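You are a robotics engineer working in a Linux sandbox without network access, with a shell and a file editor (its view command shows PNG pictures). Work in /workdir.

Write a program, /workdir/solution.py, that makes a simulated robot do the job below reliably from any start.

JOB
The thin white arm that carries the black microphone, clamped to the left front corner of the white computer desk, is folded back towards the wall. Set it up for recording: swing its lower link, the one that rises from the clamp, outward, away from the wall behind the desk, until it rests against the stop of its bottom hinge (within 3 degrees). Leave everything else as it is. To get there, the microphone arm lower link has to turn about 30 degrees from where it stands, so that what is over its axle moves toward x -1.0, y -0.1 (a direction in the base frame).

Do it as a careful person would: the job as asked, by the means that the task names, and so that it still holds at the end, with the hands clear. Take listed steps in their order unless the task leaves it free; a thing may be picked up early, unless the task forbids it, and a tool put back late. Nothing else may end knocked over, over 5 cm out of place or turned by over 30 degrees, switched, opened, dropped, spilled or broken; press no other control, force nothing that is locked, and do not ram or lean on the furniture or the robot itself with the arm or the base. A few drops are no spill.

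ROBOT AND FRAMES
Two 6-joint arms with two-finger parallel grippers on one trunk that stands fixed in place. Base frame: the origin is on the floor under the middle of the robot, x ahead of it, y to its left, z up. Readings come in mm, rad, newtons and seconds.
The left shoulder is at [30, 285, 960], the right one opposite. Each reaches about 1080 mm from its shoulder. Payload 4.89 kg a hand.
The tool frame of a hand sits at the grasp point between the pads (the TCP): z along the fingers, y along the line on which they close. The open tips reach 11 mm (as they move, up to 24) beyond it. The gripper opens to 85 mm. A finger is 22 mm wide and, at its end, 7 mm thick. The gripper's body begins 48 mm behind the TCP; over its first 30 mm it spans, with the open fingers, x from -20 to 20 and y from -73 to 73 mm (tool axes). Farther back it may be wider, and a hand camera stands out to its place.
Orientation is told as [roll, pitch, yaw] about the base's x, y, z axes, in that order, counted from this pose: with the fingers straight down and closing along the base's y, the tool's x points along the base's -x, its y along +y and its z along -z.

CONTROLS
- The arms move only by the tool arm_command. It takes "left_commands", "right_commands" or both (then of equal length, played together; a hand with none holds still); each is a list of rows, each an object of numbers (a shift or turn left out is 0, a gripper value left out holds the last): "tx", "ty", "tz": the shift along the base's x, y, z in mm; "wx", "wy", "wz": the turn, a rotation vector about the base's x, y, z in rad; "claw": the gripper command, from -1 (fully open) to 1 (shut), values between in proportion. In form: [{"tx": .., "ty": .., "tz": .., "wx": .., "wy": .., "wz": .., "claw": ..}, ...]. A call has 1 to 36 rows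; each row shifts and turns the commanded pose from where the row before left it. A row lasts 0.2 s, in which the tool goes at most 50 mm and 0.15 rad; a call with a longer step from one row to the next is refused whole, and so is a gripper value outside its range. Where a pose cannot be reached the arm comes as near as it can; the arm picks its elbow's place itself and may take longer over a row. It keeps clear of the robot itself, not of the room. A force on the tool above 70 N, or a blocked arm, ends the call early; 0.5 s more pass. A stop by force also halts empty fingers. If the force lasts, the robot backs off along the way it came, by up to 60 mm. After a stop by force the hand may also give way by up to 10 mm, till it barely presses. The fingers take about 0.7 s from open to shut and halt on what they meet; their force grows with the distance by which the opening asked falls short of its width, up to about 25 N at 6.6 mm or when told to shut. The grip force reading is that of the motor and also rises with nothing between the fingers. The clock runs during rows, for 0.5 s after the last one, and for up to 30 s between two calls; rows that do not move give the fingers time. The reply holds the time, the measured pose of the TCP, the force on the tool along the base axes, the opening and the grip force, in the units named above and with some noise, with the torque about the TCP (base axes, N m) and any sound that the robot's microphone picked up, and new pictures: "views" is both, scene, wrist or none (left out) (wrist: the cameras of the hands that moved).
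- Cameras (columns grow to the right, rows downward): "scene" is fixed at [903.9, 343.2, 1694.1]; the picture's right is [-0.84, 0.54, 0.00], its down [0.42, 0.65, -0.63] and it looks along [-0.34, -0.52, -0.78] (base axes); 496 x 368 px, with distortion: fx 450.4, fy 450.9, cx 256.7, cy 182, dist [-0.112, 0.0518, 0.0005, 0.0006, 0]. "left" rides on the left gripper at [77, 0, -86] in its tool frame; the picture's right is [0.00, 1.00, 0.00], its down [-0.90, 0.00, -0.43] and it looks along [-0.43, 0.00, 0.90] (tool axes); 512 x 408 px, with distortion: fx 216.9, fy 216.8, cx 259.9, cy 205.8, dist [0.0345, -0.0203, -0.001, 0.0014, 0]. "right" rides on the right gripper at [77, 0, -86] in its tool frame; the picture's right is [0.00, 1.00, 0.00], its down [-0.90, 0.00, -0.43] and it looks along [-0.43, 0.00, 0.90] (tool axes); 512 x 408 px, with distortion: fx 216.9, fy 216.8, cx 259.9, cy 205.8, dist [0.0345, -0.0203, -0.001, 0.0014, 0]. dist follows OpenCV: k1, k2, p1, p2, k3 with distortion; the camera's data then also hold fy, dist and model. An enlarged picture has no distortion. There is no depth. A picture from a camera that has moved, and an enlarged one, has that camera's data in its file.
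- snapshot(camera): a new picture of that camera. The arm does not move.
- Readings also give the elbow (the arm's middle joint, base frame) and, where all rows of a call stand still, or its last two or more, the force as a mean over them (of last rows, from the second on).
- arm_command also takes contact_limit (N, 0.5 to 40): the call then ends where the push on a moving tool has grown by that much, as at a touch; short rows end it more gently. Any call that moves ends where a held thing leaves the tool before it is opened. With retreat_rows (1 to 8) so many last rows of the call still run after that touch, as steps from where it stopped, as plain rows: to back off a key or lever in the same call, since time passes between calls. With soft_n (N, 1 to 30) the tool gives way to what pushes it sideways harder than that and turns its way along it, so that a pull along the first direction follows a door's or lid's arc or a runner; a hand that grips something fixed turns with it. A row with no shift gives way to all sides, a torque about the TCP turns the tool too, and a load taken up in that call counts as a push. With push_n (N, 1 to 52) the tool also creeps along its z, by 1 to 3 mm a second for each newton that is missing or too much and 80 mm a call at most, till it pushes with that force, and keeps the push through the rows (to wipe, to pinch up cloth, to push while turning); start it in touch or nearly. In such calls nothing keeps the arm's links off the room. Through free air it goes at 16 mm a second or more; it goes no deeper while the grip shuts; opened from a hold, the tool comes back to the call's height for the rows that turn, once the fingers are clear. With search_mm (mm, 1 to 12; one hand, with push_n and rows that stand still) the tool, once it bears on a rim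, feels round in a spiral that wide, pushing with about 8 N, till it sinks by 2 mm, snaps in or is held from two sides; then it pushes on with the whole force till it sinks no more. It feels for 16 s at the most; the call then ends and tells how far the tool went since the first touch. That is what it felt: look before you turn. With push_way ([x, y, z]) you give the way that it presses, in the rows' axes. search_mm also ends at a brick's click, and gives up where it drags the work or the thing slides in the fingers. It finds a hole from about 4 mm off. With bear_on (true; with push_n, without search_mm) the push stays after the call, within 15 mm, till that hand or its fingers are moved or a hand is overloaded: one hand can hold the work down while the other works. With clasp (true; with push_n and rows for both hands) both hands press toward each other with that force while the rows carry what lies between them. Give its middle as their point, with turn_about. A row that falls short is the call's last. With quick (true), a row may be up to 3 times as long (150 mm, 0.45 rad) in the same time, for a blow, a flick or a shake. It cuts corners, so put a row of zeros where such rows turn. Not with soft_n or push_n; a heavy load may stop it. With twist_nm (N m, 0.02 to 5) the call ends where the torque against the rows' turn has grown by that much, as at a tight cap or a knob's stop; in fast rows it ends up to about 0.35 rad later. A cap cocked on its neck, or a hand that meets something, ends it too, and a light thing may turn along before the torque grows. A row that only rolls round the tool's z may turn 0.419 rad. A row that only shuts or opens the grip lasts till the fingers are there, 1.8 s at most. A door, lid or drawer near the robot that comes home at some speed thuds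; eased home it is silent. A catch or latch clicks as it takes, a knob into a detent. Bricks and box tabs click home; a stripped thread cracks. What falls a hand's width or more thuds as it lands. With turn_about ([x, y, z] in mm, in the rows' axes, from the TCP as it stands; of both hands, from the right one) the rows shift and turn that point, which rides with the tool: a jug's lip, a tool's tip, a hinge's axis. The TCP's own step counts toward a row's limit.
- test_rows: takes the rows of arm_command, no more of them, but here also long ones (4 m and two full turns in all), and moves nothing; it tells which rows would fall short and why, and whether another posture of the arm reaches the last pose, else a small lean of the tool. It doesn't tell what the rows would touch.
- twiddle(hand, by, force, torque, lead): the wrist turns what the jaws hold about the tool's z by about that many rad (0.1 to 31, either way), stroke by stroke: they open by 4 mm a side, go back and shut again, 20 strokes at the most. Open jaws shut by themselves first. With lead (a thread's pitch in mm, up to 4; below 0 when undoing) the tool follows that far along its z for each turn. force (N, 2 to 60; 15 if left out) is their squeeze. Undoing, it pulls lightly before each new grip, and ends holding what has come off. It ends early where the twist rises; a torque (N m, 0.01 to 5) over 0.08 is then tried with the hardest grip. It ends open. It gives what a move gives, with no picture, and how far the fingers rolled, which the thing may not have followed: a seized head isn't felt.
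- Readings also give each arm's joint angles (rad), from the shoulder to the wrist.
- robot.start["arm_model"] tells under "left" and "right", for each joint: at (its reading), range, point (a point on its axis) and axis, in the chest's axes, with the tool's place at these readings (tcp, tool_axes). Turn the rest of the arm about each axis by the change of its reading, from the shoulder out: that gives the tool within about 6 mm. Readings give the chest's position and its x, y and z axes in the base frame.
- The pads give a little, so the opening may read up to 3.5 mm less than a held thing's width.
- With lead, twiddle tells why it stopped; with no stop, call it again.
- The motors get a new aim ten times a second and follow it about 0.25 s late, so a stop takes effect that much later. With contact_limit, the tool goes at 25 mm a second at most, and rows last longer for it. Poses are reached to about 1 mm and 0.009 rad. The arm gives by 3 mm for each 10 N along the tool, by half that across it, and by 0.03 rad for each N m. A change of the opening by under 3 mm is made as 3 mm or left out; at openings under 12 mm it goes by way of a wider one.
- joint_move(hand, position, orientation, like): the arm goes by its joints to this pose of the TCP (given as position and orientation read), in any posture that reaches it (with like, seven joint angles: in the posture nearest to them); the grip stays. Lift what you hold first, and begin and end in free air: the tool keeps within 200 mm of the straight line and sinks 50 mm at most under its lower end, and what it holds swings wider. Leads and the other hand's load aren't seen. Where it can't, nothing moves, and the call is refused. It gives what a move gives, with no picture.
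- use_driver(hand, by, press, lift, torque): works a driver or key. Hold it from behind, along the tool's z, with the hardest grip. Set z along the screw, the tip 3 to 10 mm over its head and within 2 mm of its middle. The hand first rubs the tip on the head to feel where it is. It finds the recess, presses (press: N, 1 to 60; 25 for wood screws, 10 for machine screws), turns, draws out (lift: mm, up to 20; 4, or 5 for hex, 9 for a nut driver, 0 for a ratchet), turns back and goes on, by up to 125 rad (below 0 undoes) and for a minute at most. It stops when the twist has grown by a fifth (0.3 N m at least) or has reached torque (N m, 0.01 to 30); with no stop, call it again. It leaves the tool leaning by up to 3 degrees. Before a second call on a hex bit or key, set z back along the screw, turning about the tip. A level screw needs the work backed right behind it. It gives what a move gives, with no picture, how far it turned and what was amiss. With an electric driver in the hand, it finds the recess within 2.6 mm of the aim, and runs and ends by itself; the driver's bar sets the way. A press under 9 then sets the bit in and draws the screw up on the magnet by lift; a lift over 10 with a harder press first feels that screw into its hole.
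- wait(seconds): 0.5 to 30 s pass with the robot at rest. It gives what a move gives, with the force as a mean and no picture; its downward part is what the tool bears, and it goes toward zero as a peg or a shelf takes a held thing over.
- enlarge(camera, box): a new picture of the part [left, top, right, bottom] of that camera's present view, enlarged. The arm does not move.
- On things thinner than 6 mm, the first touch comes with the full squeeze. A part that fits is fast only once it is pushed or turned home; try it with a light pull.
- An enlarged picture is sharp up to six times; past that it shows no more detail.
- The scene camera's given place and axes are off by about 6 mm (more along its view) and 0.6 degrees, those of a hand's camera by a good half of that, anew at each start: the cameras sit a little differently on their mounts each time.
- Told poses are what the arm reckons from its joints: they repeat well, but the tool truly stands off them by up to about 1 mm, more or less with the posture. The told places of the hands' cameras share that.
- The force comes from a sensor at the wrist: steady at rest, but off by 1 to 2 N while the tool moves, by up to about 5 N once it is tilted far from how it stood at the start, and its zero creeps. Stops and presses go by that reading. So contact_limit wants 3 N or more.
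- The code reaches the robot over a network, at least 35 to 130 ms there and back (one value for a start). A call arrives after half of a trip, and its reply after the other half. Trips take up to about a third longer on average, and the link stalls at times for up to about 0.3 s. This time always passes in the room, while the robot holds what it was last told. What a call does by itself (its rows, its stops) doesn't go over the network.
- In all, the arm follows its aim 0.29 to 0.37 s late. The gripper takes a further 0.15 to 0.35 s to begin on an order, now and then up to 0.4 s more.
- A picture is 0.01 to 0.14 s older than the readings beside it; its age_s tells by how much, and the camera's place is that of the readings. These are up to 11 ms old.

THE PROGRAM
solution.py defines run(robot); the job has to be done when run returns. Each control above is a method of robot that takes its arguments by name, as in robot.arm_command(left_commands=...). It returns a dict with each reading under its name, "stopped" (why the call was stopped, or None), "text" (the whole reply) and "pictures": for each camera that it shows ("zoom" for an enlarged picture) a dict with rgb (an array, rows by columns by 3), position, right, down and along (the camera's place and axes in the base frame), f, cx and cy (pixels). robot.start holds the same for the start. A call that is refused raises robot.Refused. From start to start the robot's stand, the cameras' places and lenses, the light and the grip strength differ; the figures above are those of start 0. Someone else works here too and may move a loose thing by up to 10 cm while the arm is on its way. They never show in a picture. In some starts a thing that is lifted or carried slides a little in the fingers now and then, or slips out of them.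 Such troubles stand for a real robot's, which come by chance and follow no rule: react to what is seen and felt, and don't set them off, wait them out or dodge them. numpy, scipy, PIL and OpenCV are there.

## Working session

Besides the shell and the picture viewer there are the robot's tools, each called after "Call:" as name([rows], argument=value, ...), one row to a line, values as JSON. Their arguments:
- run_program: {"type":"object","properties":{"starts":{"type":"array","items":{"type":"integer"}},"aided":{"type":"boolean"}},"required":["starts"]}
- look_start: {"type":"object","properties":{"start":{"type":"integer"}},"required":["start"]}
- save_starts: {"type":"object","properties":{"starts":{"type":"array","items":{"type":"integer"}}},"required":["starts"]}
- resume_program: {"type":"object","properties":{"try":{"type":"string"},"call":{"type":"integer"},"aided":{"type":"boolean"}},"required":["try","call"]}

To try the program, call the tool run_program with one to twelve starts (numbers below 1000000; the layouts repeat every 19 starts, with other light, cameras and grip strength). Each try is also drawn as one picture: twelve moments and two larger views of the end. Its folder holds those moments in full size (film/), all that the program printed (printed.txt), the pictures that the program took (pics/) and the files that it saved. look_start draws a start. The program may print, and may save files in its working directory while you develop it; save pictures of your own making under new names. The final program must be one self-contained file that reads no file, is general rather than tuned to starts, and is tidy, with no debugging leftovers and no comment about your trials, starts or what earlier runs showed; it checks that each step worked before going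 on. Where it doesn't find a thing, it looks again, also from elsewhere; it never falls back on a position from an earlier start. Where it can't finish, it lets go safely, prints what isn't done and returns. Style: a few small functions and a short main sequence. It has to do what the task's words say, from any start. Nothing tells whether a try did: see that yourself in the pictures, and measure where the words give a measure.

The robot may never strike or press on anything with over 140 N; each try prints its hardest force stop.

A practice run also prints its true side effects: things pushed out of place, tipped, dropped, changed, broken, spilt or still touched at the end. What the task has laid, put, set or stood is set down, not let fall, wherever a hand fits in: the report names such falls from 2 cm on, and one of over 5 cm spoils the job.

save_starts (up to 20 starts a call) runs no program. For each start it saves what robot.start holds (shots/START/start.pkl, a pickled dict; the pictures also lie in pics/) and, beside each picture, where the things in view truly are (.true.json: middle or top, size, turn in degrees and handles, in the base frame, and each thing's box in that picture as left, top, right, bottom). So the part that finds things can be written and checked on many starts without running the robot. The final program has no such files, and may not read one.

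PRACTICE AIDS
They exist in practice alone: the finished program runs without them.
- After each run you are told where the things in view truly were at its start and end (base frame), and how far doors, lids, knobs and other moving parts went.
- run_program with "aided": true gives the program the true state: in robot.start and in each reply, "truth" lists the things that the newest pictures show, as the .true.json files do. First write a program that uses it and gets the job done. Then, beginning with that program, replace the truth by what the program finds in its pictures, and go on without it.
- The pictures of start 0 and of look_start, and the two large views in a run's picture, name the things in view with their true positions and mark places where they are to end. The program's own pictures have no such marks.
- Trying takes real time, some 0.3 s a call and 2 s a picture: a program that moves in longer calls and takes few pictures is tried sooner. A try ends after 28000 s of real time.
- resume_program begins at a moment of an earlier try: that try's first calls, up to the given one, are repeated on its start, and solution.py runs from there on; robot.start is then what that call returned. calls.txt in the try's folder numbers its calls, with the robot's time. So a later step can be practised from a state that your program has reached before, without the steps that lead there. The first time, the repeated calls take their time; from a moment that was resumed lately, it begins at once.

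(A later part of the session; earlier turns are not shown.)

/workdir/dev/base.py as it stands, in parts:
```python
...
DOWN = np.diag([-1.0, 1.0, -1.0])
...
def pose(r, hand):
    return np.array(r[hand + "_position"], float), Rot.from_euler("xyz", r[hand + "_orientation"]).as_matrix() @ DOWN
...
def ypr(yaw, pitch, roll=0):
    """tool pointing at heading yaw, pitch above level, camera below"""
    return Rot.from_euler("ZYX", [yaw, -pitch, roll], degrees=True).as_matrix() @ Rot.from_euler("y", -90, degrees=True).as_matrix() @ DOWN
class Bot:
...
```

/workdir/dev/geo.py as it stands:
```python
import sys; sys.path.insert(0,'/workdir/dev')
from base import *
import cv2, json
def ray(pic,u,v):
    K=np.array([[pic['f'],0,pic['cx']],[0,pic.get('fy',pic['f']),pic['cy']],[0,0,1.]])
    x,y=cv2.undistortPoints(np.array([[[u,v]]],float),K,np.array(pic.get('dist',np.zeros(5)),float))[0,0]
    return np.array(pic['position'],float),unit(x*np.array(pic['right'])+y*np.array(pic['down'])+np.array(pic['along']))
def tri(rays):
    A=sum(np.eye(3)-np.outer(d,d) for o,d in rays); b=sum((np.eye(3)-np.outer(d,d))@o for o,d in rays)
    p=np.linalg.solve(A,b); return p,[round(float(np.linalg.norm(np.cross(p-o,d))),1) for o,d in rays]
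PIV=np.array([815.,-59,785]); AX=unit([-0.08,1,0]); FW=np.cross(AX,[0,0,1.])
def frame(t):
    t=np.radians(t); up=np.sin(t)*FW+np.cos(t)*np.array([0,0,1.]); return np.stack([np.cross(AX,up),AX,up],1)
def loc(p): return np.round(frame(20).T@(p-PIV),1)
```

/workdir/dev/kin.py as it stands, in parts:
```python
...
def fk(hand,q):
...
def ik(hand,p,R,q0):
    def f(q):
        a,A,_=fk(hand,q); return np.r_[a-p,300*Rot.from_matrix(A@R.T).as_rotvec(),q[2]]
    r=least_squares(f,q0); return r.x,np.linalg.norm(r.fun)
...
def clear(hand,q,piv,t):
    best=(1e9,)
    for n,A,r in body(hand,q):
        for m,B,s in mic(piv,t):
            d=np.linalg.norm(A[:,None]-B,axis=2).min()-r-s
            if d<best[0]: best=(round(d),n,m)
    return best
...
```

View /workdir/pics/a.png

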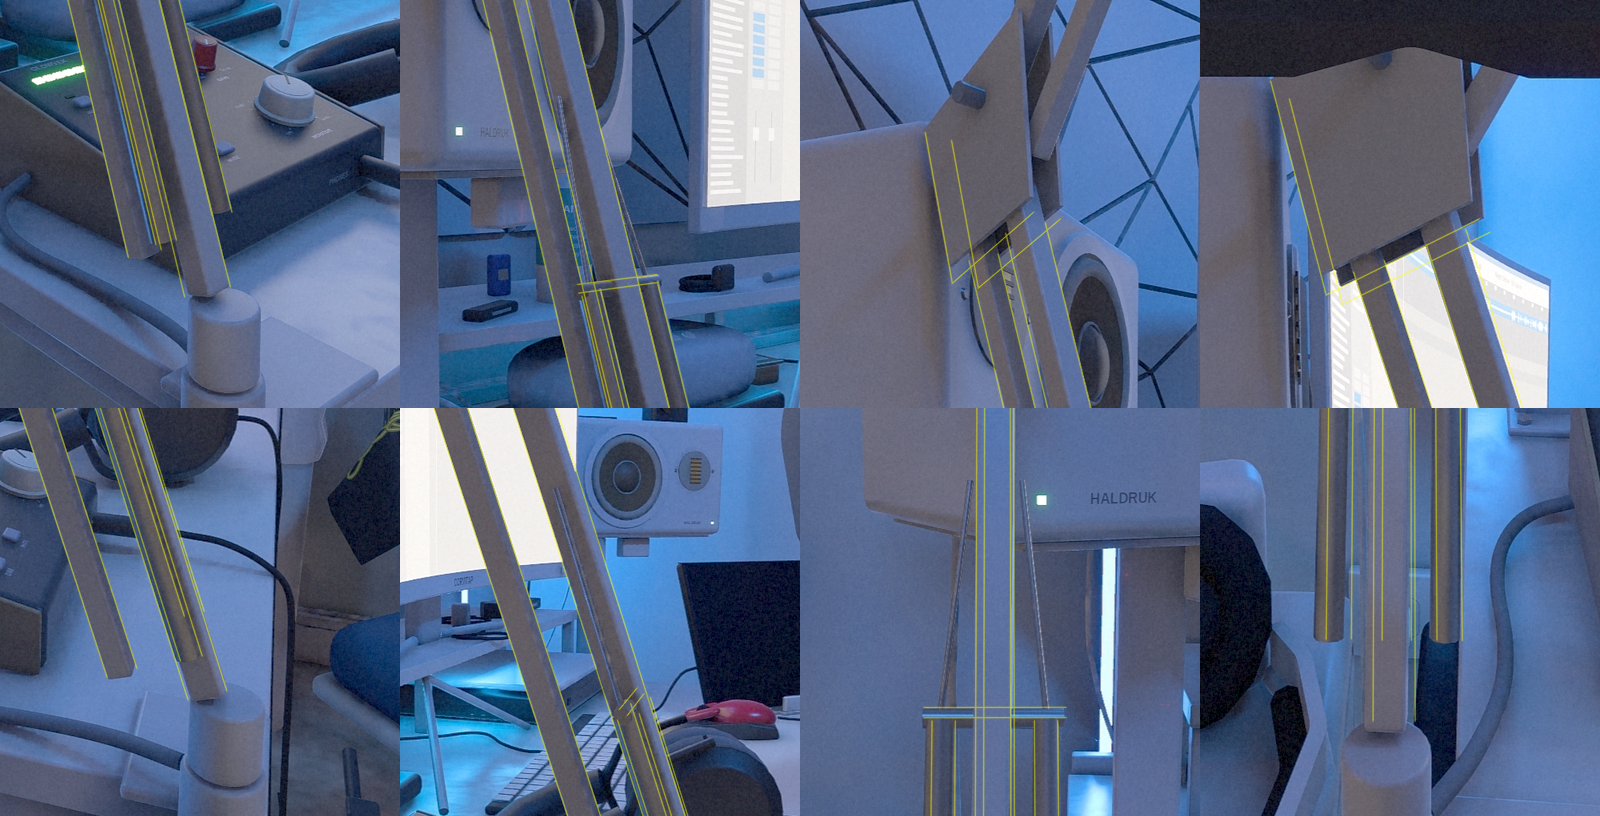

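```bash
cd /workdir && python3 - <<'EOF'
import sys; sys.path.insert(0,'/workdir/dev')
from kin import *
P=lambda s: pickle.load(open(f'/workdir/shots/{s}/start.pkl','rb'))['pictures']['scene']
def rr(s,u,v):
    o,d=ray(P(s),u,v); off={0:[0,0,0],1:[0,50,0],2:[50,50,0]}[s%3 if s<18 else 2]; return o-off,d
print('chair back top right',tri([rr(4,796-496,403-368),rr(9,127,45),rr(18,221,1168-1104)]))
print('chair back top left',tri([rr(4,690-496,400-368),rr(9,13,57),rr(18,117,1165-1104)]))
for p,R in (([600,-450,1060],ypr(50,-42)),([540,-480,1060],ypr(50,-44)),([520,-450,1060],ypr(48,-44))):
    q,e=ik('right',np.array(p,float),R,[-0.459, -0.115, 0.0, 2.246, 2.635, 0.948, -0.813]); print(q.round(2),[clear('right',q,PIV,t) for t in (20,5,-10)], fk('right',q)[2][3:].round().tolist())
EOF
cat dev/base.py > solution.py; cat >> solution.py <<'EOF'
def truth(r):
    return {t["name"].replace("microphone arm ", ""): t["now"] for t in r.get("truth", []) if "microphone arm" in t["name"]}
def run(robot):
    b = Bot(robot); D = {}
    def zoom(name, hand, box=(128, 110, 384, 314)):
        r = robot.enlarge(camera=hand, box=list(box)); D[name] = r["pictures"]["zoom"]; D[name]["truth"] = truth(r); return r
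    def go(*a, **k):
        import io, contextlib
        with contextlib.redirect_stdout(io.StringIO()): b.go(*a, **k)
    t = [t for t in robot.start["truth"] if "lower link" in t["name"]][0]
    D["pivot"] = np.array(t["pivot"])
    rng = np.random.default_rng(int(abs(robot.start["left_position"][0]) * 10))
    err = rng.uniform(-1, 1, 4) * [3, 2, 4, 1]; print("err", err.round(1))
    piv = np.array(t["pivot"]) + err[:3]; R = ypr(4.57 + err[3], -20); ax = R[:, 1]; up = -R[:, 0]; fw = R[:, 2]
    g = piv + 272 * up + 6 * fw - 2 * ax
    go("right", [480, -450, 1100], DOWN)
    go("right", [540, -460, 1060], ypr(50, -42)); zoom("R1", "right")
    go("left", [520, 300, 1080], ypr(0, -70))
    go("left", [640, 320, 1060], ypr(-52, -42)); zoom("L1", "left")
    go("left", [560, 130, 1060], ypr(-24, -42)); zoom("L2", "left")
    c = piv + 190 * up
    for name, az in (("N1", -65), ("N2", -32), ("N3", 0)):
        Q = ypr(4.57 + az, -40); go("left", c - 230 * np.array([np.cos(np.radians(az + 4.57)), np.sin(np.radians(az + 4.57)), 0]) + [0, 0, 90], Q); zoom(name, "left", (100, 85, 412, 335))
    go("left", g - 130 * fw, R); zoom("S", "left", (80, 0, 432, 280))
    go("left", g, R, contact_limit=6)
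    def rep(tag):
        p, Q = pose(b.r, "left")
        print(tag, (b.r["stopped"] or "")[:60], truth(b.r), "hand", np.degrees(np.arctan2((p - piv) @ np.cross(ax, [0, 0, 1]), p[2] - piv[2])).round(1), "pyr", np.degrees([np.arcsin(Q[2, 2]), np.arctan2(Q[1, 2], Q[0, 2]), np.arcsin(Q[2, 1])]).round(1), "F", (Q.T @ b.r["left_ft_force"]).round(1), b.r["left_width"], b.r["left_gripper_force"])
    b.r = robot.arm_command(left_commands=[{"claw": 0.4}])
    b.r = robot.arm_command(left_commands=[{"claw": 1}] + [{}] * 5, soft_n=3, views="wrist"); rep("grip")
    def pull(deg, n, limit):
        p, Q = pose(b.r, "left"); w = -ax * np.radians(deg / n)
        b.r = robot.arm_command(left_commands=[dict(wx=w[0], wy=w[1], wz=w[2])] * n, turn_about=list(piv - p), soft_n=4, contact_limit=limit, views="wrist"); rep(f"pull {deg}")
    pull(24, 32, 35)
    pull(13, 36, 8)
    pull(3, 12, 14)
    b.r = robot.arm_command(left_commands=[{"claw": -1}]); rep("open")
    p, Q = pose(b.r, "left")
    go("left", p - 130 * Q[:, 2], Q); zoom("Send", "left", (80, 0, 432, 280))
    zoom("Rend", "right")
    pickle.dump(D, open("views.pkl", "wb"))
EOF
```

```text
chair back top right (array([  -9.49612577, -786.93186197, 1050.43608855]), [13.4, 21.0, 33.1])
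chair back top left (array([  277.07512814, -1045.95295308,  1061.45536046]), [10.7, 21.4, 30.7])
[-0.67 -0.04 -0.    2.05  2.03  0.73 -1.54] [(388, 'w3', 'mount'), (255, 'elbow', 'mount'), (95, 'elbow', 'mic')] [[49.0, -403.0, 1385.0], [327.0, -625.0, 1219.0], [406.0, -525.0, 1219.0], [532.0, -531.0, 1155.0]]
[-0.81 -0.17 -0.    2.1   1.82  0.77 -1.73] [(423, 'w3', 'mount'), (265, 'elbow', 'mount'), (101, 'elbow', 'mic')] [[15.0, -363.0, 1379.0], [268.0, -629.0, 1240.0], [360.0, -541.0, 1240.0], [474.0, -558.0, 1159.0]]
[-0.8  -0.27  0.    2.19  1.86  0.77 -1.66] [(408, 'w3', 'mount'), (287, 'elbow', 'mount'), (122, 'elbow', 'mic')] [[-14.0, -334.0, 1370.0], [243.0, -597.0, 1235.0], [334.0, -508.0, 1235.0], [452.0, -526.0, 1159.0]]
```

Call:
run_program(starts=[3,4,5,6,7,8,9,10,11], aided=true)

```text
start 3: the program ran to its end; ended at 48 s after 26 calls; force stops 0; side effects: none; picture: runs/007_start3/film.png
truly, at the start (base frame, mm): microphone arm lower link middle [891.0, -55.0, 976.0], turned to 20.0 degrees (shut -10.0, open 25.0); microphone cable middle [694.0, -105.0, 1340.0]
truly, at the end (base frame, mm): microphone arm lower link middle [786.0, -64.0, 988.0], turned to -10.0 degrees (shut -10.0, open 25.0); microphone cable middle [437.0, -139.0, 1202.0]; microphone arm swivel middle [815.0, -59.0, 788.0], turned to 2.2 degrees (shut -50.0, open 35.0); game controller right stick middle [771.0, 33.0, 754.0], turned to 0.0 degrees (shut 0.0, open 22.0); game controller link button middle [762.0, 70.0, 747.0], slid to -0.0 (shut 0.0, open 1.0); game controller left stick middle [731.0, 102.0, 754.0], turned to 0.0 degrees (shut 0.0, open 22.0); game controller middle [734.0, 66.0, 724.0], turned -81.0 degrees; audio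 interface dim key middle [922.0, -157.0, 788.0], slid to -0.0 (shut 0.0, open 2.0); audio interface mute key middle [923.0, -190.0, 788.0], slid to -0.0 (shut 0.0, open 2.0); microphone cable to the interface middle [922.0, -93.0, 758.0]; audio interface low cut key middle [955.0, -156.0, 796.0], slid to -0.0 (shut 0.0, open 2.0); black scent bottle middle [748.0, 175.0, 744.0], turned -90.0 degrees; audio interface mono key middle [956.0, -189.0, 796.0], slid to -0.0 (shut 0.0, open 2.0); white gaming headset middle [885.0, 51.0, 783.0], turned -90.0 degrees; headphone plug middle [884.0, -276.0, 765.0], turned -88.0 degrees; audio interface monitor knob middle [934.0, -256.0, 797.0], turned to 180.0 degrees (shut 0.0, open 270.0)
truly, parts that move: microphone arm lower link turns from -10 (shut) to 25 (open) degrees: 20 at the start, -10 to 20 on the way, -10 at the end; game controller left stick turns from 0 (shut) to 22 (open) degrees: 0 at the start, 0 to 0 on the way, 0 at the end; game controller link button slides from 0 (shut) to 1 (open) mm: -0 at the start, -0 to -0 on the way, -0 at the end; game controller right stick turns from 0 (shut) to 22 (open) degrees: 0 at the start, 0 to 0 on the way, 0 at the end; game controller A button slides from 0 (shut) to 1 (open) mm: -0 at the start, -0 to -0 on the way, -0 at the end; game controller B button slides from 0 (shut) to 1 (open) mm: -0 at the start, -0 to -0 on the way, -0 at the end; game controller C button slides from 0 (shut) to 1 (open) mm: -0 at the start, -0 to -0 on the way, -0 at the end; game controller D button slides from 0 (shut) to 1 (open) mm: -0 at the start, -0 to -0 on the way, -0 at the end
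err [2.8 2.  1.9 0.5]
grip  {'lower link': 20.0, 'swivel': 1.2} hand 21.3 pyr [-19.8   4.5   0.2] F [-0.  -1.2 -2.7] 10.8 22.5
pull 24  {'lower link': -2.3, 'swivel': 2.2} hand -1.4 pyr [2.8 5.3 0.7] F [2.7 2.2 8.6] 10.8 22.4
pull 13 stopped in row 24 (left hand): the force on the tool changed {'lower link': -10.0, 'swivel': 2.2} hand -9.2 pyr [11.2  5.1  0.9] F [-2.7  1.1  0. ] 10.8 23.1
pull 3 stopped in row 6 (left hand): the force on the tool changed  {'lower link': -10.0, 'swivel': 2.2} hand -9.2 pyr [11.6  5.1  0.8] F [-3.6  1.4  0.2] 10.8 22.8
open  {'lower link': -10.0, 'swivel': 2.2} hand -9.2 pyr [11.6  5.1  0.8] F [-3.3  1.9 -0.5] 84.9 0.1

start 4: the program ran to its end; ended at 46 s after 26 calls; force stops 0; side effects: none; picture: runs/007_start4/film.png
truly, at the start (base frame, mm): microphone arm lower link middle [891.0, -5.0, 976.0], turned to 20.0 degrees (shut -10.0, open 25.0); microphone cable middle [694.0, -55.0, 1340.0]
truly, at the end (base frame, mm): microphone arm lower link middle [786.0, -14.0, 988.0], turned to -10.0 degrees (shut -10.0, open 25.0); microphone cable middle [435.0, -80.0, 1202.0]; microphone arm swivel middle [815.0, -9.0, 788.0], turned to 0.9 degrees (shut -50.0, open 35.0); game controller right stick middle [771.0, 83.0, 754.0], turned to 0.0 degrees (shut 0.0, open 22.0); game controller link button middle [762.0, 120.0, 747.0], slid to -0.0 (shut 0.0, open 1.0); game controller left stick middle [731.0, 152.0, 754.0], turned to 0.0 degrees (shut 0.0, open 22.0); game controller middle [734.0, 116.0, 724.0], turned -81.0 degrees; audio interface dim key middle [922.0, -107.0, 788.0], slid to -0.0 (shut 0.0, open 2.0); audio interface mute key middle [923.0, -140.0, 788.0], slid to -0.0 (shut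 0.0, open 2.0); microphone cable to the interface middle [922.0, -43.0, 758.0]; audio interface low cut key middle [955.0, -106.0, 796.0], slid to -0.0 (shut 0.0, open 2.0); black scent bottle middle [748.0, 225.0, 744.0], turned -90.0 degrees; white gaming headset middle [885.0, 101.0, 783.0], turned -90.0 degrees; audio interface mono key middle [956.0, -139.0, 796.0], slid to -0.0 (shut 0.0, open 2.0); headphone plug middle [884.0, -226.0, 765.0], turned -88.0 degrees; audio interface monitor knob middle [934.0, -206.0, 797.0], turned to 180.0 degrees (shut 0.0, open 270.0)
truly, parts that move: microphone arm lower link turns from -10 (shut) to 25 (open) degrees: 20 at the start, -10 to 20.1 on the way, -10 at the end; game controller left stick turns from 0 (shut) to 22 (open) degrees: 0 at the start, 0 to 0 on the way, 0 at the end; game controller link button slides from 0 (shut) to 1 (open) mm: -0 at the start, -0 to -0 on the way, -0 at the end; game controller right stick turns from 0 (shut) to 22 (open) degrees: 0 at the start, 0 to 0 on the way, 0 at the end; game controller D button slides from 0 (shut) to 1 (open) mm: -0 at the start, -0 to -0 on the way, -0 at the end; microphone arm swivel turns from -50 (shut) to 35 (open) degrees: -0 at the start, -0 to 0.9 on the way, 0.9 at the end; audio interface dim key slides from 0 (shut) to 2 (open) mm: -0 at the start, -0 to -0 on the way, -0 at the end; audio interface low cut key slides from 0 (shut) to 2 (open) mm: -0 at the start, -0 to -0 on the way, -0 at the end
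err [ 1.1  0.5 -3.1  0.7]
grip  {'lower link': 20.1, 'swivel': 0.6} hand 21.4 pyr [-19.9   4.7   0.4] F [-0.6  0.5  0.1] 10.8 35.2
pull 24  {'lower link': -3.1, 'swivel': 0.8} hand -1.6 pyr [3.8 4.8 0.7] F [ 2.5  2.6 12.3] 10.8 34.3
pull 13 stopped in row 22 (left hand): the force on the tool changed {'lower link': -10.0, 'swivel': 0.9} hand -8.5 pyr [11.3  3.9  0.8] F [-1.1  2.2  2.3] 10.8 34.5
pull 3 stopped in row 6 (left hand): the force on the tool changed  {'lower link': -10.0, 'swivel': 0.9} hand -8.5 pyr [11.8  3.9  0.8] F [-0.5  1.8  1.7] 10.8 34.8
open  {'lower link': -10.0, 'swivel': 0.9} hand -8.5 pyr [11.6  3.9  0.8] F [-0.8  2.1  1.1] 85.2 0.1

start 5: the program ran to its end; ended at 47 s after 26 calls; force stops 0; side effects: none; picture: runs/007_start5/film.png
truly, at the start (base frame, mm): microphone arm lower link middle [941.0, -5.0, 976.0], turned to 20.0 degrees (shut -10.0, open 25.0); microphone cable middle [744.0, -55.0, 1340.0]
truly, at the end (base frame, mm): microphone arm lower link middle [836.0, -14.0, 988.0], turned to -10.0 degrees (shut -10.0, open 25.0); microphone cable middle [487.0, -89.0, 1202.0]; microphone arm swivel middle [865.0, -9.0, 788.0], turned to 2.2 degrees (shut -50.0, open 35.0); game controller right stick middle [821.0, 83.0, 754.0], turned to 0.0 degrees (shut 0.0, open 22.0); game controller link button middle [812.0, 120.0, 747.0], slid to -0.0 (shut 0.0, open 1.0); game controller left stick middle [781.0, 152.0, 754.0], turned to 0.0 degrees (shut 0.0, open 22.0); game controller middle [784.0, 116.0, 724.0], turned -81.0 degrees; audio interface dim key middle [972.0, -107.0, 788.0], slid to -0.0 (shut 0.0, open 2.0); audio interface mute key middle [973.0, -140.0, 788.0], slid to -0.0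 (shut 0.0, open 2.0); microphone cable to the interface middle [972.0, -43.0, 758.0]; audio interface low cut key middle [1005.0, -106.0, 796.0], slid to -0.0 (shut 0.0, open 2.0); black scent bottle middle [798.0, 225.0, 744.0], turned -90.0 degrees; audio interface mono key middle [1006.0, -139.0, 796.0], slid to -0.0 (shut 0.0, open 2.0); headphone plug middle [934.0, -226.0, 765.0], turned -88.0 degrees; white gaming headset middle [935.0, 101.0, 783.0], turned -90.0 degrees; audio interface monitor knob middle [984.0, -206.0, 797.0], turned to 180.0 degrees (shut 0.0, open 270.0)
truly, parts that move: microphone arm lower link turns from -10 (shut) to 25 (open) degrees: 20 at the start, -10 to 20 on the way, -10 at the end; game controller left stick turns from 0 (shut) to 22 (open) degrees: 0 at the start, 0 to 0 on the way, 0 at the end; game controller right stick turns from 0 (shut) to 22 (open) degrees: 0 at the start, 0 to 0 on the way, 0 at the end; game controller link button slides from 0 (shut) to 1 (open) mm: -0 at the start, -0 to -0 on the way, -0 at the end; game controller B button slides from 0 (shut) to 1 (open) mm: -0 at the start, -0 to -0 on the way, -0 at the end; game controller C button slides from 0 (shut) to 1 (open) mm: -0 at the start, -0 to -0 on the way, -0 at the end; game controller D button slides from 0 (shut) to 1 (open) mm: -0 at the start, -0 to -0 on the way, -0 at the end; microphone arm swivel turns from -50 (shut) to 35 (open) degrees: -0 at the start, -0 to 2.2 on the way, 2.2 at the end
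err [-1.7  1.5  1.3  0.5]
grip  {'lower link': 20.0} hand 21.3 pyr [-19.6   4.8   0.3] F [-2.6 -2.1 -5.4] 10.8 23.5
pull 24  {'lower link': -3.0} hand -1.9 pyr [4.3 4.9 0.7] F [1.  4.4 4.9] 10.8 24.1
pull 13 stopped in row 23 (left hand): the force on the tool changed {'lower link': -10.0} hand -9.0 pyr [11.9  5.   0.8] F [-5.1 -0.7 -1.9] 10.8 23.5
pull 3 stopped in row 6 (left hand): the force on the tool changed  {'lower link': -10.0} hand -9.0 pyr [12.2  5.   0.8] F [-5.7  0.7 -3.5] 10.8 23.8
open  {'lower link': -10.0} hand -9.1 pyr [12.2  5.1  0.8] F [-5.5  2.  -4.2] 85.2 0.2

start 6: the program ran to its end; ended at 47 s after 26 calls; force stops 0; side effects: none; picture: runs/007_start6/film.png
truly, at the start (base frame, mm): microphone arm lower link middle [891.0, -55.0, 976.0], turned to 20.0 degrees (shut -10.0, open 25.0); microphone cable middle [694.0, -105.0, 1340.0]
truly, at the end (base frame, mm): microphone arm lower link middle [786.0, -63.0, 988.0], turned to -10.0 degrees (shut -10.0, open 25.0); microphone cable middle [434.0, -127.0, 1202.0]; microphone arm swivel middle [815.0, -59.0, 788.0], turned to 0.3 degrees (shut -50.0, open 35.0); game controller right stick middle [771.0, 33.0, 754.0], turned to 0.0 degrees (shut 0.0, open 22.0); game controller link button middle [762.0, 70.0, 747.0], slid to -0.0 (shut 0.0, open 1.0); game controller left stick middle [731.0, 102.0, 754.0], turned to 0.0 degrees (shut 0.0, open 22.0); game controller middle [734.0, 66.0, 724.0], turned -81.0 degrees; audio interface dim key middle [922.0, -157.0, 788.0], slid to -0.0 (shut 0.0, open 2.0); audio interface mute key middle [923.0, -190.0, 788.0], slid to -0.0 (shut 0.0, open 2.0); microphone cable to the interface middle [922.0, -93.0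, 758.0]; audio interface low cut key middle [955.0, -156.0, 796.0], slid to -0.0 (shut 0.0, open 2.0); black scent bottle middle [748.0, 175.0, 744.0], turned -90.0 degrees; white gaming headset middle [885.0, 51.0, 783.0], turned -90.0 degrees; audio interface mono key middle [956.0, -189.0, 796.0], slid to -0.0 (shut 0.0, open 2.0); headphone plug middle [884.0, -276.0, 765.0], turned -88.0 degrees; audio interface monitor knob middle [934.0, -256.0, 797.0], turned to 180.0 degrees (shut 0.0, open 270.0)
truly, parts that move: microphone arm lower link turns from -10 (shut) to 25 (open) degrees: 20 at the start, -10 to 20 on the way, -10 at the end; game controller left stick turns from 0 (shut) to 22 (open) degrees: 0 at the start, 0 to 0 on the way, 0 at the end; game controller link button slides from 0 (shut) to 1 (open) mm: -0 at the start, -0 to -0 on the way, -0 at the end; game controller right stick turns from 0 (shut) to 22 (open) degrees: 0 at the start, 0 to 0 on the way, 0 at the end; game controller A button slides from 0 (shut) to 1 (open) mm: -0 at the start, -0 to -0 on the way, -0 at the end; game controller B button slides from 0 (shut) to 1 (open) mm: -0 at the start, -0 to -0 on the way, -0 at the end; game controller C button slides from 0 (shut) to 1 (open) mm: -0 at the start, -0 to -0 on the way, -0 at the end; game controller D button slides from 0 (shut) to 1 (open) mm: -0 at the start, -0 to -0 on the way, -0 at the end
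err [-0.9 -1.   2.3  0.2]
grip  {'lower link': 20.0, 'swivel': -0.1} hand 21.3 pyr [-19.7   4.1   0.5] F [-0.6  0.6 -1.1] 11.2 31.5
pull 24  {'lower link': -2.9, 'swivel': 0.4} hand -2.0 pyr [4.2 3.2 0.7] F [3.7 2.1 9.2] 10.9 31.7
pull 13 stopped in row 23 (left hand): the force on the tool changed {'lower link': -10.0, 'swivel': 0.3} hand -9.2 pyr [12.3  3.1  0.9] F [-1.1  0.8  2.4] 10.9 31.4
pull 3 stopped in row 6 (left hand): the force on the tool changed  {'lower link': -10.0, 'swivel': 0.3} hand -9.2 pyr [12.6  3.2  0.8] F [-0.9  2.2  3.8] 10.9 31.9
open  {'lower link': -10.0, 'swivel': 0.3} hand -9.3 pyr [12.4  3.2  0.8] F [-1.   1.1  0.8] 85.2 0.0

start 7: the program ran to its end; ended at 48 s after 26 calls; force stops 0; side effects: none; picture: runs/007_start7/film.png
truly, at the start (base frame, mm): microphone arm lower link middle [891.0, -5.0, 976.0], turned to 20.0 degrees (shut -10.0, open 25.0); microphone cable middle [694.0, -55.0, 1340.0]
truly, at the end (base frame, mm): microphone arm lower link middle [787.0, -14.0, 988.0], turned to -9.7 degrees (shut -10.0, open 25.0); microphone cable middle [438.0, -83.0, 1205.0]; microphone arm swivel middle [815.0, -9.0, 788.0], turned to 1.3 degrees (shut -50.0, open 35.0); game controller right stick middle [771.0, 83.0, 754.0], turned to 0.0 degrees (shut 0.0, open 22.0); game controller link button middle [762.0, 120.0, 747.0], slid to -0.0 (shut 0.0, open 1.0); game controller left stick middle [731.0, 152.0, 754.0], turned to 0.0 degrees (shut 0.0, open 22.0); game controller middle [734.0, 116.0, 724.0], turned -81.0 degrees; audio interface dim key middle [922.0, -107.0, 788.0], slid to -0.0 (shut 0.0, open 2.0); audio interface mute key middle [923.0, -140.0, 788.0], slid to -0.0 (shut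 0.0, open 2.0); microphone cable to the interface middle [922.0, -43.0, 758.0]; audio interface low cut key middle [955.0, -106.0, 796.0], slid to -0.0 (shut 0.0, open 2.0); black scent bottle middle [748.0, 225.0, 744.0], turned -90.0 degrees; white gaming headset middle [885.0, 101.0, 783.0], turned -90.0 degrees; audio interface mono key middle [956.0, -139.0, 796.0], slid to -0.0 (shut 0.0, open 2.0); headphone plug middle [884.0, -226.0, 765.0], turned -88.0 degrees; audio interface monitor knob middle [934.0, -206.0, 797.0], turned to 180.0 degrees (shut 0.0, open 270.0)
truly, parts that move: microphone arm lower link turns from -10 (shut) to 25 (open) degrees: 20 at the start, -9.7 to 20.1 on the way, -9.7 at the end; game controller left stick turns from 0 (shut) to 22 (open) degrees: 0 at the start, 0 to 0 on the way, 0 at the end; game controller link button slides from 0 (shut) to 1 (open) mm: -0 at the start, -0 to -0 on the way, -0 at the end; game controller right stick turns from 0 (shut) to 22 (open) degrees: 0 at the start, 0 to 0 on the way, 0 at the end; microphone arm swivel turns from -50 (shut) to 35 (open) degrees: -0 at the start, -0 to 1.3 on the way, 1.3 at the end; audio interface dim key slides from 0 (shut) to 2 (open) mm: -0 at the start, -0 to -0 on the way, -0 at the end; audio interface low cut key slides from 0 (shut) to 2 (open) mm: -0 at the start, -0 to -0 on the way, -0 at the end; audio interface mute key slides from 0 (shut) to 2 (open) mm: -0 at the start, -0 to -0 on the way, -0 at the end
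err [-2.3  1.1 -0.1 -0.8]
grip  {'lower link': 20.1, 'swivel': 0.6} hand 21.3 pyr [-19.7   4.1   0.3] F [-1.4 -3.6  1.7] 10.9 22.9
pull 24  {'lower link': -2.8, 'swivel': 1.3} hand -1.8 pyr [3.7 4.6 0.7] F [ 5.1 -2.1  9.1] 10.9 22.7
pull 13 stopped in row 15 (left hand): the force on the tool changed {'lower link': -8.0, 'swivel': 1.3} hand -7.0 pyr [9.1 4.2 0.8] F [ 1.3 -3.3 -7.4] 10.9 22.4
pull 3  {'lower link': -9.7, 'swivel': 1.3} hand -8.6 pyr [11.2  4.3  0.8] F [-0.3 -4.7  8.2] 10.9 22.8
open  {'lower link': -9.7, 'swivel': 1.3} hand -8.6 pyr [11.3  4.2  0.8] F [-1.4 -3.   1.7] 85.3 0.0

start 8: the program ran to its end; ended at 45 s after 26 calls; force stops 0; side effects: none; picture: runs/007_start8/film.png
truly, at the start (base frame, mm): microphone arm lower link middle [941.0, -5.0, 976.0], turned to 20.0 degrees (shut -10.0, open 25.0); microphone cable middle [744.0, -55.0, 1340.0]
truly, at the end (base frame, mm): microphone arm lower link middle [836.0, -14.0, 988.0], turned to -10.0 degrees (shut -10.0, open 25.0); microphone cable middle [486.0, -88.0, 1202.0]; microphone arm swivel middle [865.0, -9.0, 788.0], turned to 2.0 degrees (shut -50.0, open 35.0); game controller right stick middle [821.0, 83.0, 754.0], turned to 0.0 degrees (shut 0.0, open 22.0); game controller left stick middle [781.0, 152.0, 754.0], turned to 0.0 degrees (shut 0.0, open 22.0); game controller middle [784.0, 116.0, 724.0], turned -81.0 degrees; audio interface dim key middle [972.0, -107.0, 788.0], slid to -0.0 (shut 0.0, open 2.0); audio interface mute key middle [973.0, -140.0, 788.0], slid to -0.0 (shut 0.0, open 2.0); microphone cable to the interface middle [972.0, -43.0, 758.0]; audio interface low cut key middle [1005.0, -106.0, 796.0], slid to -0.0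 (shut 0.0, open 2.0); black scent bottle middle [798.0, 225.0, 744.0], turned -90.0 degrees; audio interface mono key middle [1006.0, -139.0, 796.0], slid to -0.0 (shut 0.0, open 2.0); white gaming headset middle [935.0, 101.0, 783.0], turned -90.0 degrees; headphone plug middle [934.0, -226.0, 765.0], turned -88.0 degrees; audio interface monitor knob middle [984.0, -206.0, 797.0], turned to 180.0 degrees (shut 0.0, open 270.0); audio interface phantom key middle [1038.0, -104.0, 803.0], slid to -0.0 (shut 0.0, open 2.0)
truly, parts that move: microphone arm lower link turns from -10 (shut) to 25 (open) degrees: 20 at the start, -10 to 20.1 on the way, -10 at the end; game controller left stick turns from 0 (shut) to 22 (open) degrees: 0 at the start, 0 to 0 on the way, 0 at the end; game controller right stick turns from 0 (shut) to 22 (open) degrees: 0 at the start, 0 to 0 on the way, 0 at the end; game controller link button slides from 0 (shut) to 1 (open) mm: -0 at the start, -0 to -0 on the way, -0 at the end; game controller B button slides from 0 (shut) to 1 (open) mm: -0 at the start, -0 to -0 on the way, -0 at the end; game controller C button slides from 0 (shut) to 1 (open) mm: -0 at the start, -0 to -0 on the way, -0 at the end; game controller D button slides from 0 (shut) to 1 (open) mm: -0 at the start, -0 to -0 on the way, -0 at the end; microphone arm swivel turns from -50 (shut) to 35 (open) degrees: -0 at the start, -0 to 2 on the way, 2 at the end
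err [ 0.3  0.7 -0.7  0.2]
grip  {'lower link': 20.1, 'swivel': 1.2} hand 21.3 pyr [-19.9   4.3   0.1] F [-0.1  0.2  1.4] 10.9 21.1
pull 24  {'lower link': -2.8, 'swivel': 2.0} hand -1.7 pyr [3.2 5.3 0.5] F [5.3 0.9 7.9] 10.9 20.9
pull 13 stopped in row 22 (left hand): the force on the tool changed {'lower link': -10.0, 'swivel': 2.0} hand -8.9 pyr [11.4  4.9  0.7] F [2.1 2.4 2.6] 10.9 20.7
pull 3 stopped in row 6 (left hand): the force on the tool changed  {'lower link': -10.0, 'swivel': 2.0} hand -8.9 pyr [11.8  4.9  0.7] F [2.  3.1 4.2] 10.9 20.7
open  {'lower link': -10.0, 'swivel': 2.0} hand -9.0 pyr [11.7  4.8  0.7] F [1.2 2.6 1.8] 85.2 0.1

start 9: the program ran to its end; ended at 45 s after 26 calls; force stops 0; side effects: none; picture: runs/007_start9/film.png
truly, at the start (base frame, mm): microphone arm lower link middle [891.0, -55.0, 976.0], turned to 20.0 degrees (shut -10.0, open 25.0); microphone cable middle [694.0, -105.0, 1340.0]
truly, at the end (base frame, mm): microphone arm lower link middle [786.0, -64.0, 988.0], turned to -10.0 degrees (shut -10.0, open 25.0); microphone cable middle [436.0, -137.0, 1202.0]; microphone arm swivel middle [815.0, -59.0, 788.0], turned to 1.9 degrees (shut -50.0, open 35.0); game controller right stick middle [771.0, 33.0, 754.0], turned to 0.0 degrees (shut 0.0, open 22.0); game controller link button middle [762.0, 70.0, 747.0], slid to -0.0 (shut 0.0, open 1.0); game controller left stick middle [731.0, 102.0, 754.0], turned to 0.0 degrees (shut 0.0, open 22.0); game controller middle [734.0, 66.0, 724.0], turned -81.0 degrees; audio interface dim key middle [922.0, -157.0, 788.0], slid to -0.0 (shut 0.0, open 2.0); audio interface mute key middle [923.0, -190.0, 788.0], slid to -0.0 (shut 0.0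, open 2.0); microphone cable to the interface middle [922.0, -93.0, 758.0]; audio interface low cut key middle [955.0, -155.0, 796.0], slid to -0.0 (shut 0.0, open 2.0); black scent bottle middle [748.0, 175.0, 744.0], turned -90.0 degrees; audio interface mono key middle [956.0, -188.0, 796.0], slid to -0.0 (shut 0.0, open 2.0); white gaming headset middle [885.0, 52.0, 783.0], turned -90.0 degrees; headphone plug middle [884.0, -276.0, 765.0], turned -88.0 degrees; audio interface monitor knob middle [934.0, -256.0, 797.0], turned to 180.0 degrees (shut 0.0, open 270.0)
truly, parts that move: microphone arm lower link turns from -10 (shut) to 25 (open) degrees: 20 at the start, -10 to 20 on the way, -10 at the end; game controller left stick turns from 0 (shut) to 22 (open) degrees: 0 at the start, 0 to 0 on the way, 0 at the end; game controller link button slides from 0 (shut) to 1 (open) mm: -0 at the start, -0 to -0 on the way, -0 at the end; game controller right stick turns from 0 (shut) to 22 (open) degrees: 0 at the start, 0 to 0 on the way, 0 at the end; game controller A button slides from 0 (shut) to 1 (open) mm: -0 at the start, -0 to -0 on the way, -0 at the end; game controller B button slides from 0 (shut) to 1 (open) mm: -0 at the start, -0 to -0 on the way, -0 at the end; game controller C button slides from 0 (shut) to 1 (open) mm: -0 at the start, -0 to -0 on the way, -0 at the end; game controller D button slides from 0 (shut) to 1 (open) mm: -0 at the start, -0 to -0 on the way, -0 at the end
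err [-1.9  1.4  0.2  0.2]
grip  {'lower link': 20.0, 'swivel': 0.9} hand 21.5 pyr [-19.4   4.    0.2] F [ 0.4 -0.3  1.3] 10.9 36.7
pull 24  {'lower link': -2.8, 'swivel': 1.8} hand -1.6 pyr [4.5 5.1 0.7] F [ 5.2  0.5 13. ] 10.9 37.0
pull 13 stopped in row 23 (left hand): the force on the tool changed {'lower link': -10.0, 'swivel': 1.9} hand -8.8 pyr [12.   5.   0.8] F [ 0.6 -0.6  3.3] 10.9 37.3
pull 3 stopped in row 6 (left hand): the force on the tool changed  {'lower link': -10.0, 'swivel': 1.9} hand -8.8 pyr [12.3  4.8  0.8] F [-0.8 -0.8  4. ] 10.9 36.8
open  {'lower link': -10.0, 'swivel': 1.9} hand -8.8 pyr [12.3  4.7  0.8] F [ 0.6 -0.5  3. ] 85.1 0.1

start 10: the program ran to its end; ended at 46 s after 26 calls; force stops 0; side effects: none; picture: runs/007_start10/film.png
truly, at the start (base frame, mm): microphone arm lower link middle [891.0, -5.0, 976.0], turned to 20.0 degrees (shut -10.0, open 25.0); microphone cable middle [694.0, -55.0, 1340.0]; game controller left stick middle [731.0, 152.0, 754.0], turned to 0.0 degrees (shut 0.0, open 22.0)
truly, at the end (base frame, mm): microphone arm lower link middle [786.0, -14.0, 988.0], turned to -10.0 degrees (shut -10.0, open 25.0); microphone cable middle [436.0, -85.0, 1202.0]; microphone arm swivel middle [815.0, -9.0, 788.0], turned to 1.6 degrees (shut -50.0, open 35.0); game controller right stick middle [771.0, 83.0, 754.0], turned to 0.0 degrees (shut 0.0, open 22.0); game controller link button middle [762.0, 120.0, 747.0], slid to -0.0 (shut 0.0, open 1.0); game controller left stick middle [731.0, 152.0, 754.0], turned to 0.0 degrees (shut 0.0, open 22.0); game controller middle [734.0, 116.0, 724.0], turned -81.0 degrees; audio interface dim key middle [922.0, -107.0, 788.0],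 slid to -0.0 (shut 0.0, open 2.0); audio interface mute key middle [923.0, -140.0, 788.0], slid to -0.0 (shut 0.0, open 2.0); microphone cable to the interface middle [922.0, -43.0, 758.0]; audio interface low cut key middle [955.0, -106.0, 796.0], slid to -0.0 (shut 0.0, open 2.0); black scent bottle middle [748.0, 225.0, 744.0], turned -90.0 degrees; audio interface mono key middle [956.0, -139.0, 796.0], slid to -0.0 (shut 0.0, open 2.0); white gaming headset middle [885.0, 101.0, 783.0], turned -90.0 degrees; headphone plug middle [884.0, -226.0, 765.0], turned -88.0 degrees; audio interface monitor knob middle [934.0, -206.0, 797.0], turned to 180.0 degrees (shut 0.0, open 270.0)
truly, parts that move: microphone arm lower link turns from -10 (shut) to 25 (open) degrees: 20 at the start, -10 to 20.1 on the way, -10 at the end; game controller left stick turns from 0 (shut) to 22 (open) degrees: 0 at the start, 0 to 0 on the way, 0 at the end; game controller link button slides from 0 (shut) to 1 (open) mm: -0 at the start, -0 to -0 on the way, -0 at the end; game controller right stick turns from 0 (shut) to 22 (open) degrees: 0 at the start, 0 to 0 on the way, 0 at the end; game controller D button slides from 0 (shut) to 1 (open) mm: -0 at the start, -0 to -0 on the way, -0 at the end; microphone arm swivel turns from -50 (shut) to 35 (open) degrees: -0 at the start, -0 to 1.6 on the way, 1.6 at the end; audio interface dim key slides from 0 (shut) to 2 (open) mm: -0 at the start, -0 to -0 on the way, -0 at the end; audio interface low cut key slides from 0 (shut) to 2 (open) mm: -0 at the start, -0 to -0 on the way, -0 at the end
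err [-1.4  1.   2.7 -0.1]
grip  {'lower link': 20.1, 'swivel': 0.7} hand 21.4 pyr [-19.9   4.1   0.2] F [-0.5 -1.6 -0.9] 10.8 37.0
pull 24  {'lower link': -2.7, 'swivel': 1.6} hand -1.6 pyr [3.9 4.6 0.7] F [ 4.9  1.  11.3] 10.8 36.6
pull 13 stopped in row 22 (left hand): the force on the tool changed {'lower link': -10.0, 'swivel': 1.6} hand -9.1 pyr [11.8  4.6  0.8] F [-0.2 -0.2  1.8] 10.8 36.8
pull 3 stopped in row 6 (left hand): the force on the tool changed  {'lower link': -10.0, 'swivel': 1.6} hand -9.1 pyr [12.   4.5  0.8] F [-0.2 -2.4  2.4] 10.8 36.4
open  {'lower link': -10.0, 'swivel': 1.6} hand -9.1 pyr [12.   4.5  0.8] F [0.2 0.3 1.4] 85.2 0.1

start 11: the program ran to its end; ended at 44 s after 26 calls; force stops 0; side effects: none; picture: runs/007_start11/film.png
truly, at the start (base frame, mm): microphone arm lower link middle [941.0, -5.0, 976.0], turned to 20.0 degrees (shut -10.0, open 25.0); microphone cable middle [744.0, -55.0, 1340.0]; game controller left stick middle [781.0, 152.0, 754.0], turned to 0.0 degrees (shut 0.0, open 22.0)
truly, at the end (base frame, mm): microphone arm lower link middle [836.0, -13.0, 988.0], turned to -10.0 degrees (shut -10.0, open 25.0); microphone cable middle [484.0, -76.0, 1203.0]; microphone arm swivel middle [865.0, -9.0, 788.0], turned to 0.2 degrees (shut -50.0, open 35.0); game controller right stick middle [821.0, 83.0, 754.0], turned to 0.0 degrees (shut 0.0, open 22.0); game controller left stick middle [781.0, 152.0, 754.0], turned to 0.0 degrees (shut 0.0, open 22.0); game controller middle [784.0, 116.0, 724.0], turned -81.0 degrees; audio interface dim key middle [972.0, -107.0, 788.0], slid to -0.0 (shut 0.0, open 2.0); audio interface mute key middle [973.0, -140.0, 788.0], slid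 to -0.0 (shut 0.0, open 2.0); microphone cable to the interface middle [972.0, -43.0, 758.0]; audio interface low cut key middle [1005.0, -105.0, 796.0], slid to -0.0 (shut 0.0, open 2.0); black scent bottle middle [798.0, 225.0, 744.0], turned -90.0 degrees; white gaming headset middle [935.0, 102.0, 783.0], turned -90.0 degrees; audio interface mono key middle [1006.0, -138.0, 796.0], slid to -0.0 (shut 0.0, open 2.0); headphone plug middle [934.0, -226.0, 765.0], turned -88.0 degrees; audio interface monitor knob middle [984.0, -206.0, 797.0], turned to 180.0 degrees (shut 0.0, open 270.0); audio interface phantom key middle [1038.0, -104.0, 803.0], slid to -0.0 (shut 0.0, open 2.0)
truly, parts that move: microphone arm lower link turns from -10 (shut) to 25 (open) degrees: 20 at the start, -10 to 20 on the way, -10 at the end; game controller left stick turns from 0 (shut) to 22 (open) degrees: 0 at the start, 0 to 0 on the way, 0 at the end; game controller right stick turns from 0 (shut) to 22 (open) degrees: 0 at the start, 0 to 0 on the way, 0 at the end; game controller A button slides from 0 (shut) to 1 (open) mm: -0 at the start, -0 to -0 on the way, -0 at the end; game controller link button slides from 0 (shut) to 1 (open) mm: -0 at the start, -0 to -0 on the way, -0 at the end; game controller B button slides from 0 (shut) to 1 (open) mm: -0 at the start, -0 to -0 on the way, -0 at the end; game controller C button slides from 0 (shut) to 1 (open) mm: -0 at the start, -0 to -0 on the way, -0 at the end; game controller D button slides from 0 (shut) to 1 (open) mm: -0 at the start, -0 to -0 on the way, -0 at the end
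err [-1.3 -1.6 -4.   0.7]
grip  {'lower link': 20.0, 'swivel': -0.1} hand 21.4 pyr [-20.    4.7   0.7] F [2.  2.7 0.7] 11.2 43.0
pull 24  {'lower link': -3.3, 'swivel': 0.2} hand -1.8 pyr [4.7 2.9 0.8] F [4.3 5.2 8.4] 10.9 43.9
pull 13 stopped in row 22 (left hand): the force on the tool changed {'lower link': -10.0, 'swivel': 0.2} hand -8.4 pyr [11.6  2.9  0.9] F [ 0.6  4.2 -0.5] 10.9 43.8
pull 3 stopped in row 6 (left hand): the force on the tool changed  {'lower link': -10.0, 'swivel': 0.2} hand -8.4 pyr [11.9  2.9  0.9] F [ 2.1  3.7 -0.3] 10.9 44.0
open  {'lower link': -10.0, 'swivel': 0.2} hand -8.5 pyr [11.8  2.9  0.9] F [ 2.   4.8 -0.9] 85.3 0.0
```

```bash
cd /workdir && cat > dev/per.py <<'EOF'
import numpy as np, cv2
from scipy import fft
from scipy.spatial.transform import Rotation
BINS = 36
def edge_maps(pic, sa=5.0, sc=1.1, noise=3, sur=3):
    image = np.sqrt(pic["rgb"].astype(np.float32)).transpose(2, 0, 1)
    shape = image.shape[1:]
    spectrum = fft.rfft2(image)
    ky, kx = 2 * np.pi * fft.fftfreq(shape[0])[:, None], 2 * np.pi * fft.rfftfreq(shape[1])
    maps = []
    for angle in np.arange(BINS) * np.pi / BINS:
        along, across = kx * np.cos(angle) + ky * np.sin(angle), ky * np.cos(angle) - kx * np.sin(angle)
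        gain = 1j * across * np.exp(-((sa * along) ** 2 + (sc * across) ** 2) / 2)
        maps.append(np.linalg.norm(fft.irfft2(spectrum * gain.astype(np.complex64), shape), axis=0))
    maps = np.array(maps)
    maps /= cv2.GaussianBlur(maps.max(0), (0, 0), sur) + noise * np.median(maps[:, ::4, ::4])
    return maps
def axes(links):
    links = np.atleast_2d(links)
    return Rotation.from_euler("ZYX"[:links.shape[1] - 3], links[:, 3:], degrees=True).as_matrix()
RODS = []
def outline(links, pic):
    F = axes(links)
    eye = np.einsum("nij,ni->nj", F, pic["position"] - links[:, :3])
    K = np.array([pic["f"] * pic["right"] + pic["cx"] * pic["along"], pic["f"] * pic["down"] + pic["cy"] * pic["along"], pic["along"]]) @ F
    for a, b, half, square in RODS:
        a, b = np.array(a, float), np.array(b, float)
        side = np.cross(b - a, a - eye); side /= np.linalg.norm(side, axis=1, keepdims=True)
        side *= half * (np.abs(side).sum(1, keepdims=True) if square else 1)
        for s in ((side, -side) if half else (side,)):
            ends = np.einsum("nij,knj->kni", K, np.stack([a + s - eye, b + s - eye]))
            yield ends[..., :2] / ends[..., 2:]
def draw(pic, link, col=(255, 255, 0), S=1, ol=None):
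    im = np.ascontiguousarray((255 * (pic["rgb"] / 255.) ** 0.6).astype(np.uint8))
    im = cv2.resize(im, None, fx=S, fy=S, interpolation=cv2.INTER_CUBIC)
    ov = im.copy()
    for e in (ol or outline)(np.atleast_2d(link), pic):
        p, q = (((e[:, 0] + .5) * S - .5) * 16).astype(int)
        cv2.line(ov, tuple(map(int, p)), tuple(map(int, q)), col, 1, cv2.LINE_AA, 4)
    return cv2.addWeighted(im, .5, ov, .5, 0)[::-1, ::-1]
EOF
cat > /tmp/fitgeo.py <<'EOF'
import sys; sys.path.insert(0,'/workdir/dev')
import per, pickle, time, glob
from per import *
from PIL import Image
from scipy.ndimage import map_coordinates
np.set_printoptions(suppress=True,precision=2,linewidth=200)
names='h1,h2,x2,dx2,y2,xs,dxs,ys,rs,zp,zl,px0,px1,py,pxt,pdz'.split(',')
def rods(g):
    h1,h2,x2,dx2,y2,xs,dxs,ys,rs,zp,zl,px0,px1,py,pxt,pdz=g
    return [((0,0,20),(0,0,312),h1,True),((x2-dx2,y2,32),(x2+dx2,y2,314),h2,True),
      ((xs-dxs,ys,41),(xs,ys,154),rs,False),((xs-dxs,-ys,41),(xs,-ys,154),rs,False),((xs,-21,zp),(xs,21,zp),1.5,False),
      ((px0,py,zl),(px1,py,zl+pdz),0,False),((px0,-py,zl),(px1,-py,zl+pdz),0,False),((px1,py,zl+pdz),(pxt,py,375),0,False),((px1,-py,zl+pdz),(pxt,-py,375),0,False)]
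g0=np.array([5.5,4.3,25.6,.5,0,-1.5,0,15.3,3.6,156.3,314,-9,40.5,7.5,36,0])
per.RODS[:]=rods(g0)
def score(X,V,M):
    tot=0; t=np.linspace(0,1,40)[:,None,None]
    for z,m in zip(V,M):
        for p,q in outline(X,z):
            d=q-p; k=np.rint(np.arctan2(d[:,1],d[:,0])*BINS/np.pi).astype(int)%BINS
            uv=p+t*d
            v=map_coordinates(m,[np.broadcast_to(k,uv.shape[:2]),uv[...,1],uv[...,0]],order=1,cval=.3)
            tot=tot+(v-.3).mean(0)*np.sqrt(np.linalg.norm(d[0])/100)
    return tot
rng=np.random.default_rng(0); out=[]; G=[]
for f in sorted(glob.glob('/workdir/runs/00[67]_*/views.pkl')):
    D=pickle.load(open(f,'rb')); V=[D[k] for k in ('N1','N2','N3','S')]
    t=time.time(); M=[edge_maps(z) for z in V]; t=time.time()-t
    per.RODS[:]=rods(g0)
    x=np.r_[D['pivot']+[5,1.5,-1.5],4.57,18.4,.8]
    for it in range(25):
        s=.86**it; X=x+rng.normal(size=(400,6))*[1.5,1.5,3,2,.4,.4]*s*1.5; X[0]=x
        X[:,:3]+=axes(x)[0]@[0,0,170]-axes(X)@[0,0,170]
        X[:,:3]+=axes(x)[0][:,2]*rng.normal(size=(400,1))*s*3*(np.arange(400)>0)[:,None]
        x=X[score(X,V,M).argmax()]
    g=g0.copy(); best=score(x[None],V,M)[0]
    for it in range(500):
        h=g+rng.normal(size=len(g))*(rng.random(len(g))<.15)*.7; per.RODS[:]=rods(h); s=score(x[None],V,M)[0]
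        if s>best: best,g=s,h
    F=axes([0,0,0,4.57,20])[0]; A=axes(x)[0]
    r=np.r_[F.T@(x[:3]-D['pivot']),F.T@(x[:3]+A@[0,0,312]-D['pivot']),x[3:]]
    out.append(r); G.append(g); print(f[-22:-10],round(t,1),r,round(best,1),flush=True)
print('median',np.median(out,0),'\nstd',np.std(out,0)); print(dict(zip(names,np.median(G,0).round(1).tolist())),np.std(G,0))
EOF
python3 /tmp/fitgeo.py
```

```text
s/006_start0 2.8 [  4.53   1.48   0.67  -1.12  -1.67 312.61   2.1   18.97  -0.23] 28.4
s/006_start1 1.8 [  2.37   2.59   2.71  -1.86  -2.35 314.65   5.24  19.21   1.13] 29.5
s/006_start2 1.6 [ -0.21  -2.27   4.26  -6.67  -4.62 316.18   3.47  18.82   0.08] 28.8
/007_start10 1.6 [  2.42  -1.78   0.28  -4.89  -3.29 312.19   2.94  18.66  -0.25] 30.4
/007_start11 1.5 [ -0.28  -1.6    4.17  -6.46  -4.4  316.1    3.48  18.87   0.16] 28.3
s/007_start3 1.6 [  5.6    0.26  -2.09  -2.51  -2.72 309.79   3.18  18.52   0.11] 28.1
s/007_start4 1.5 [  1.77   2.75   1.83  -3.14  -0.29 313.77   3.68  19.1    0.26] 29.4
s/007_start5 1.8 [  1.22  -3.32  -2.71  -3.87  -5.82 309.24   4.94  19.06   0.58] 30.0
s/007_start6 1.8 [  2.65   1.65   0.21  -3.49  -1.78 312.13   3.71  18.88   0.35] 28.9
s/007_start7 2.2 [  1.84  -1.27   0.34  -3.88  -4.64 312.27   4.92  18.94   0.73] 29.6
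s/007_start8 1.5 [  0.59  -0.92   0.52  -5.79  -4.23 312.44   2.85  18.84   0.05] 28.7
s/007_start9 1.6 [  1.01   0.07  -0.89  -2.3   -4.   311.06   4.87  19.39   0.85] 30.2
median [  1.81  -0.43   0.43  -3.68  -3.65 312.35   3.58  18.91   0.21] 
std [1.68 1.89 2.09 1.73 1.52 2.09 0.95 0.23 0.41]
{'h1': 5.6, 'h2': 4.7, 'x2': 25.0, 'dx2': 0.4, 'y2': 0.2, 'xs': -0.2, 'dxs': -0.9, 'ys': 15.8, 'rs': 4.4, 'zp': 156.0, 'zl': 315.8, 'px0': -10.4, 'px1': 43.5, 'py': 6.6, 'pxt': 36.7, 'pdz': -1.6} [0.18 0.56 0.95 0.34 0.48 0.53 1.18 0.23 0.27 0.83 0.69 1.89 1.4  0.47 0.85 2.27]
```

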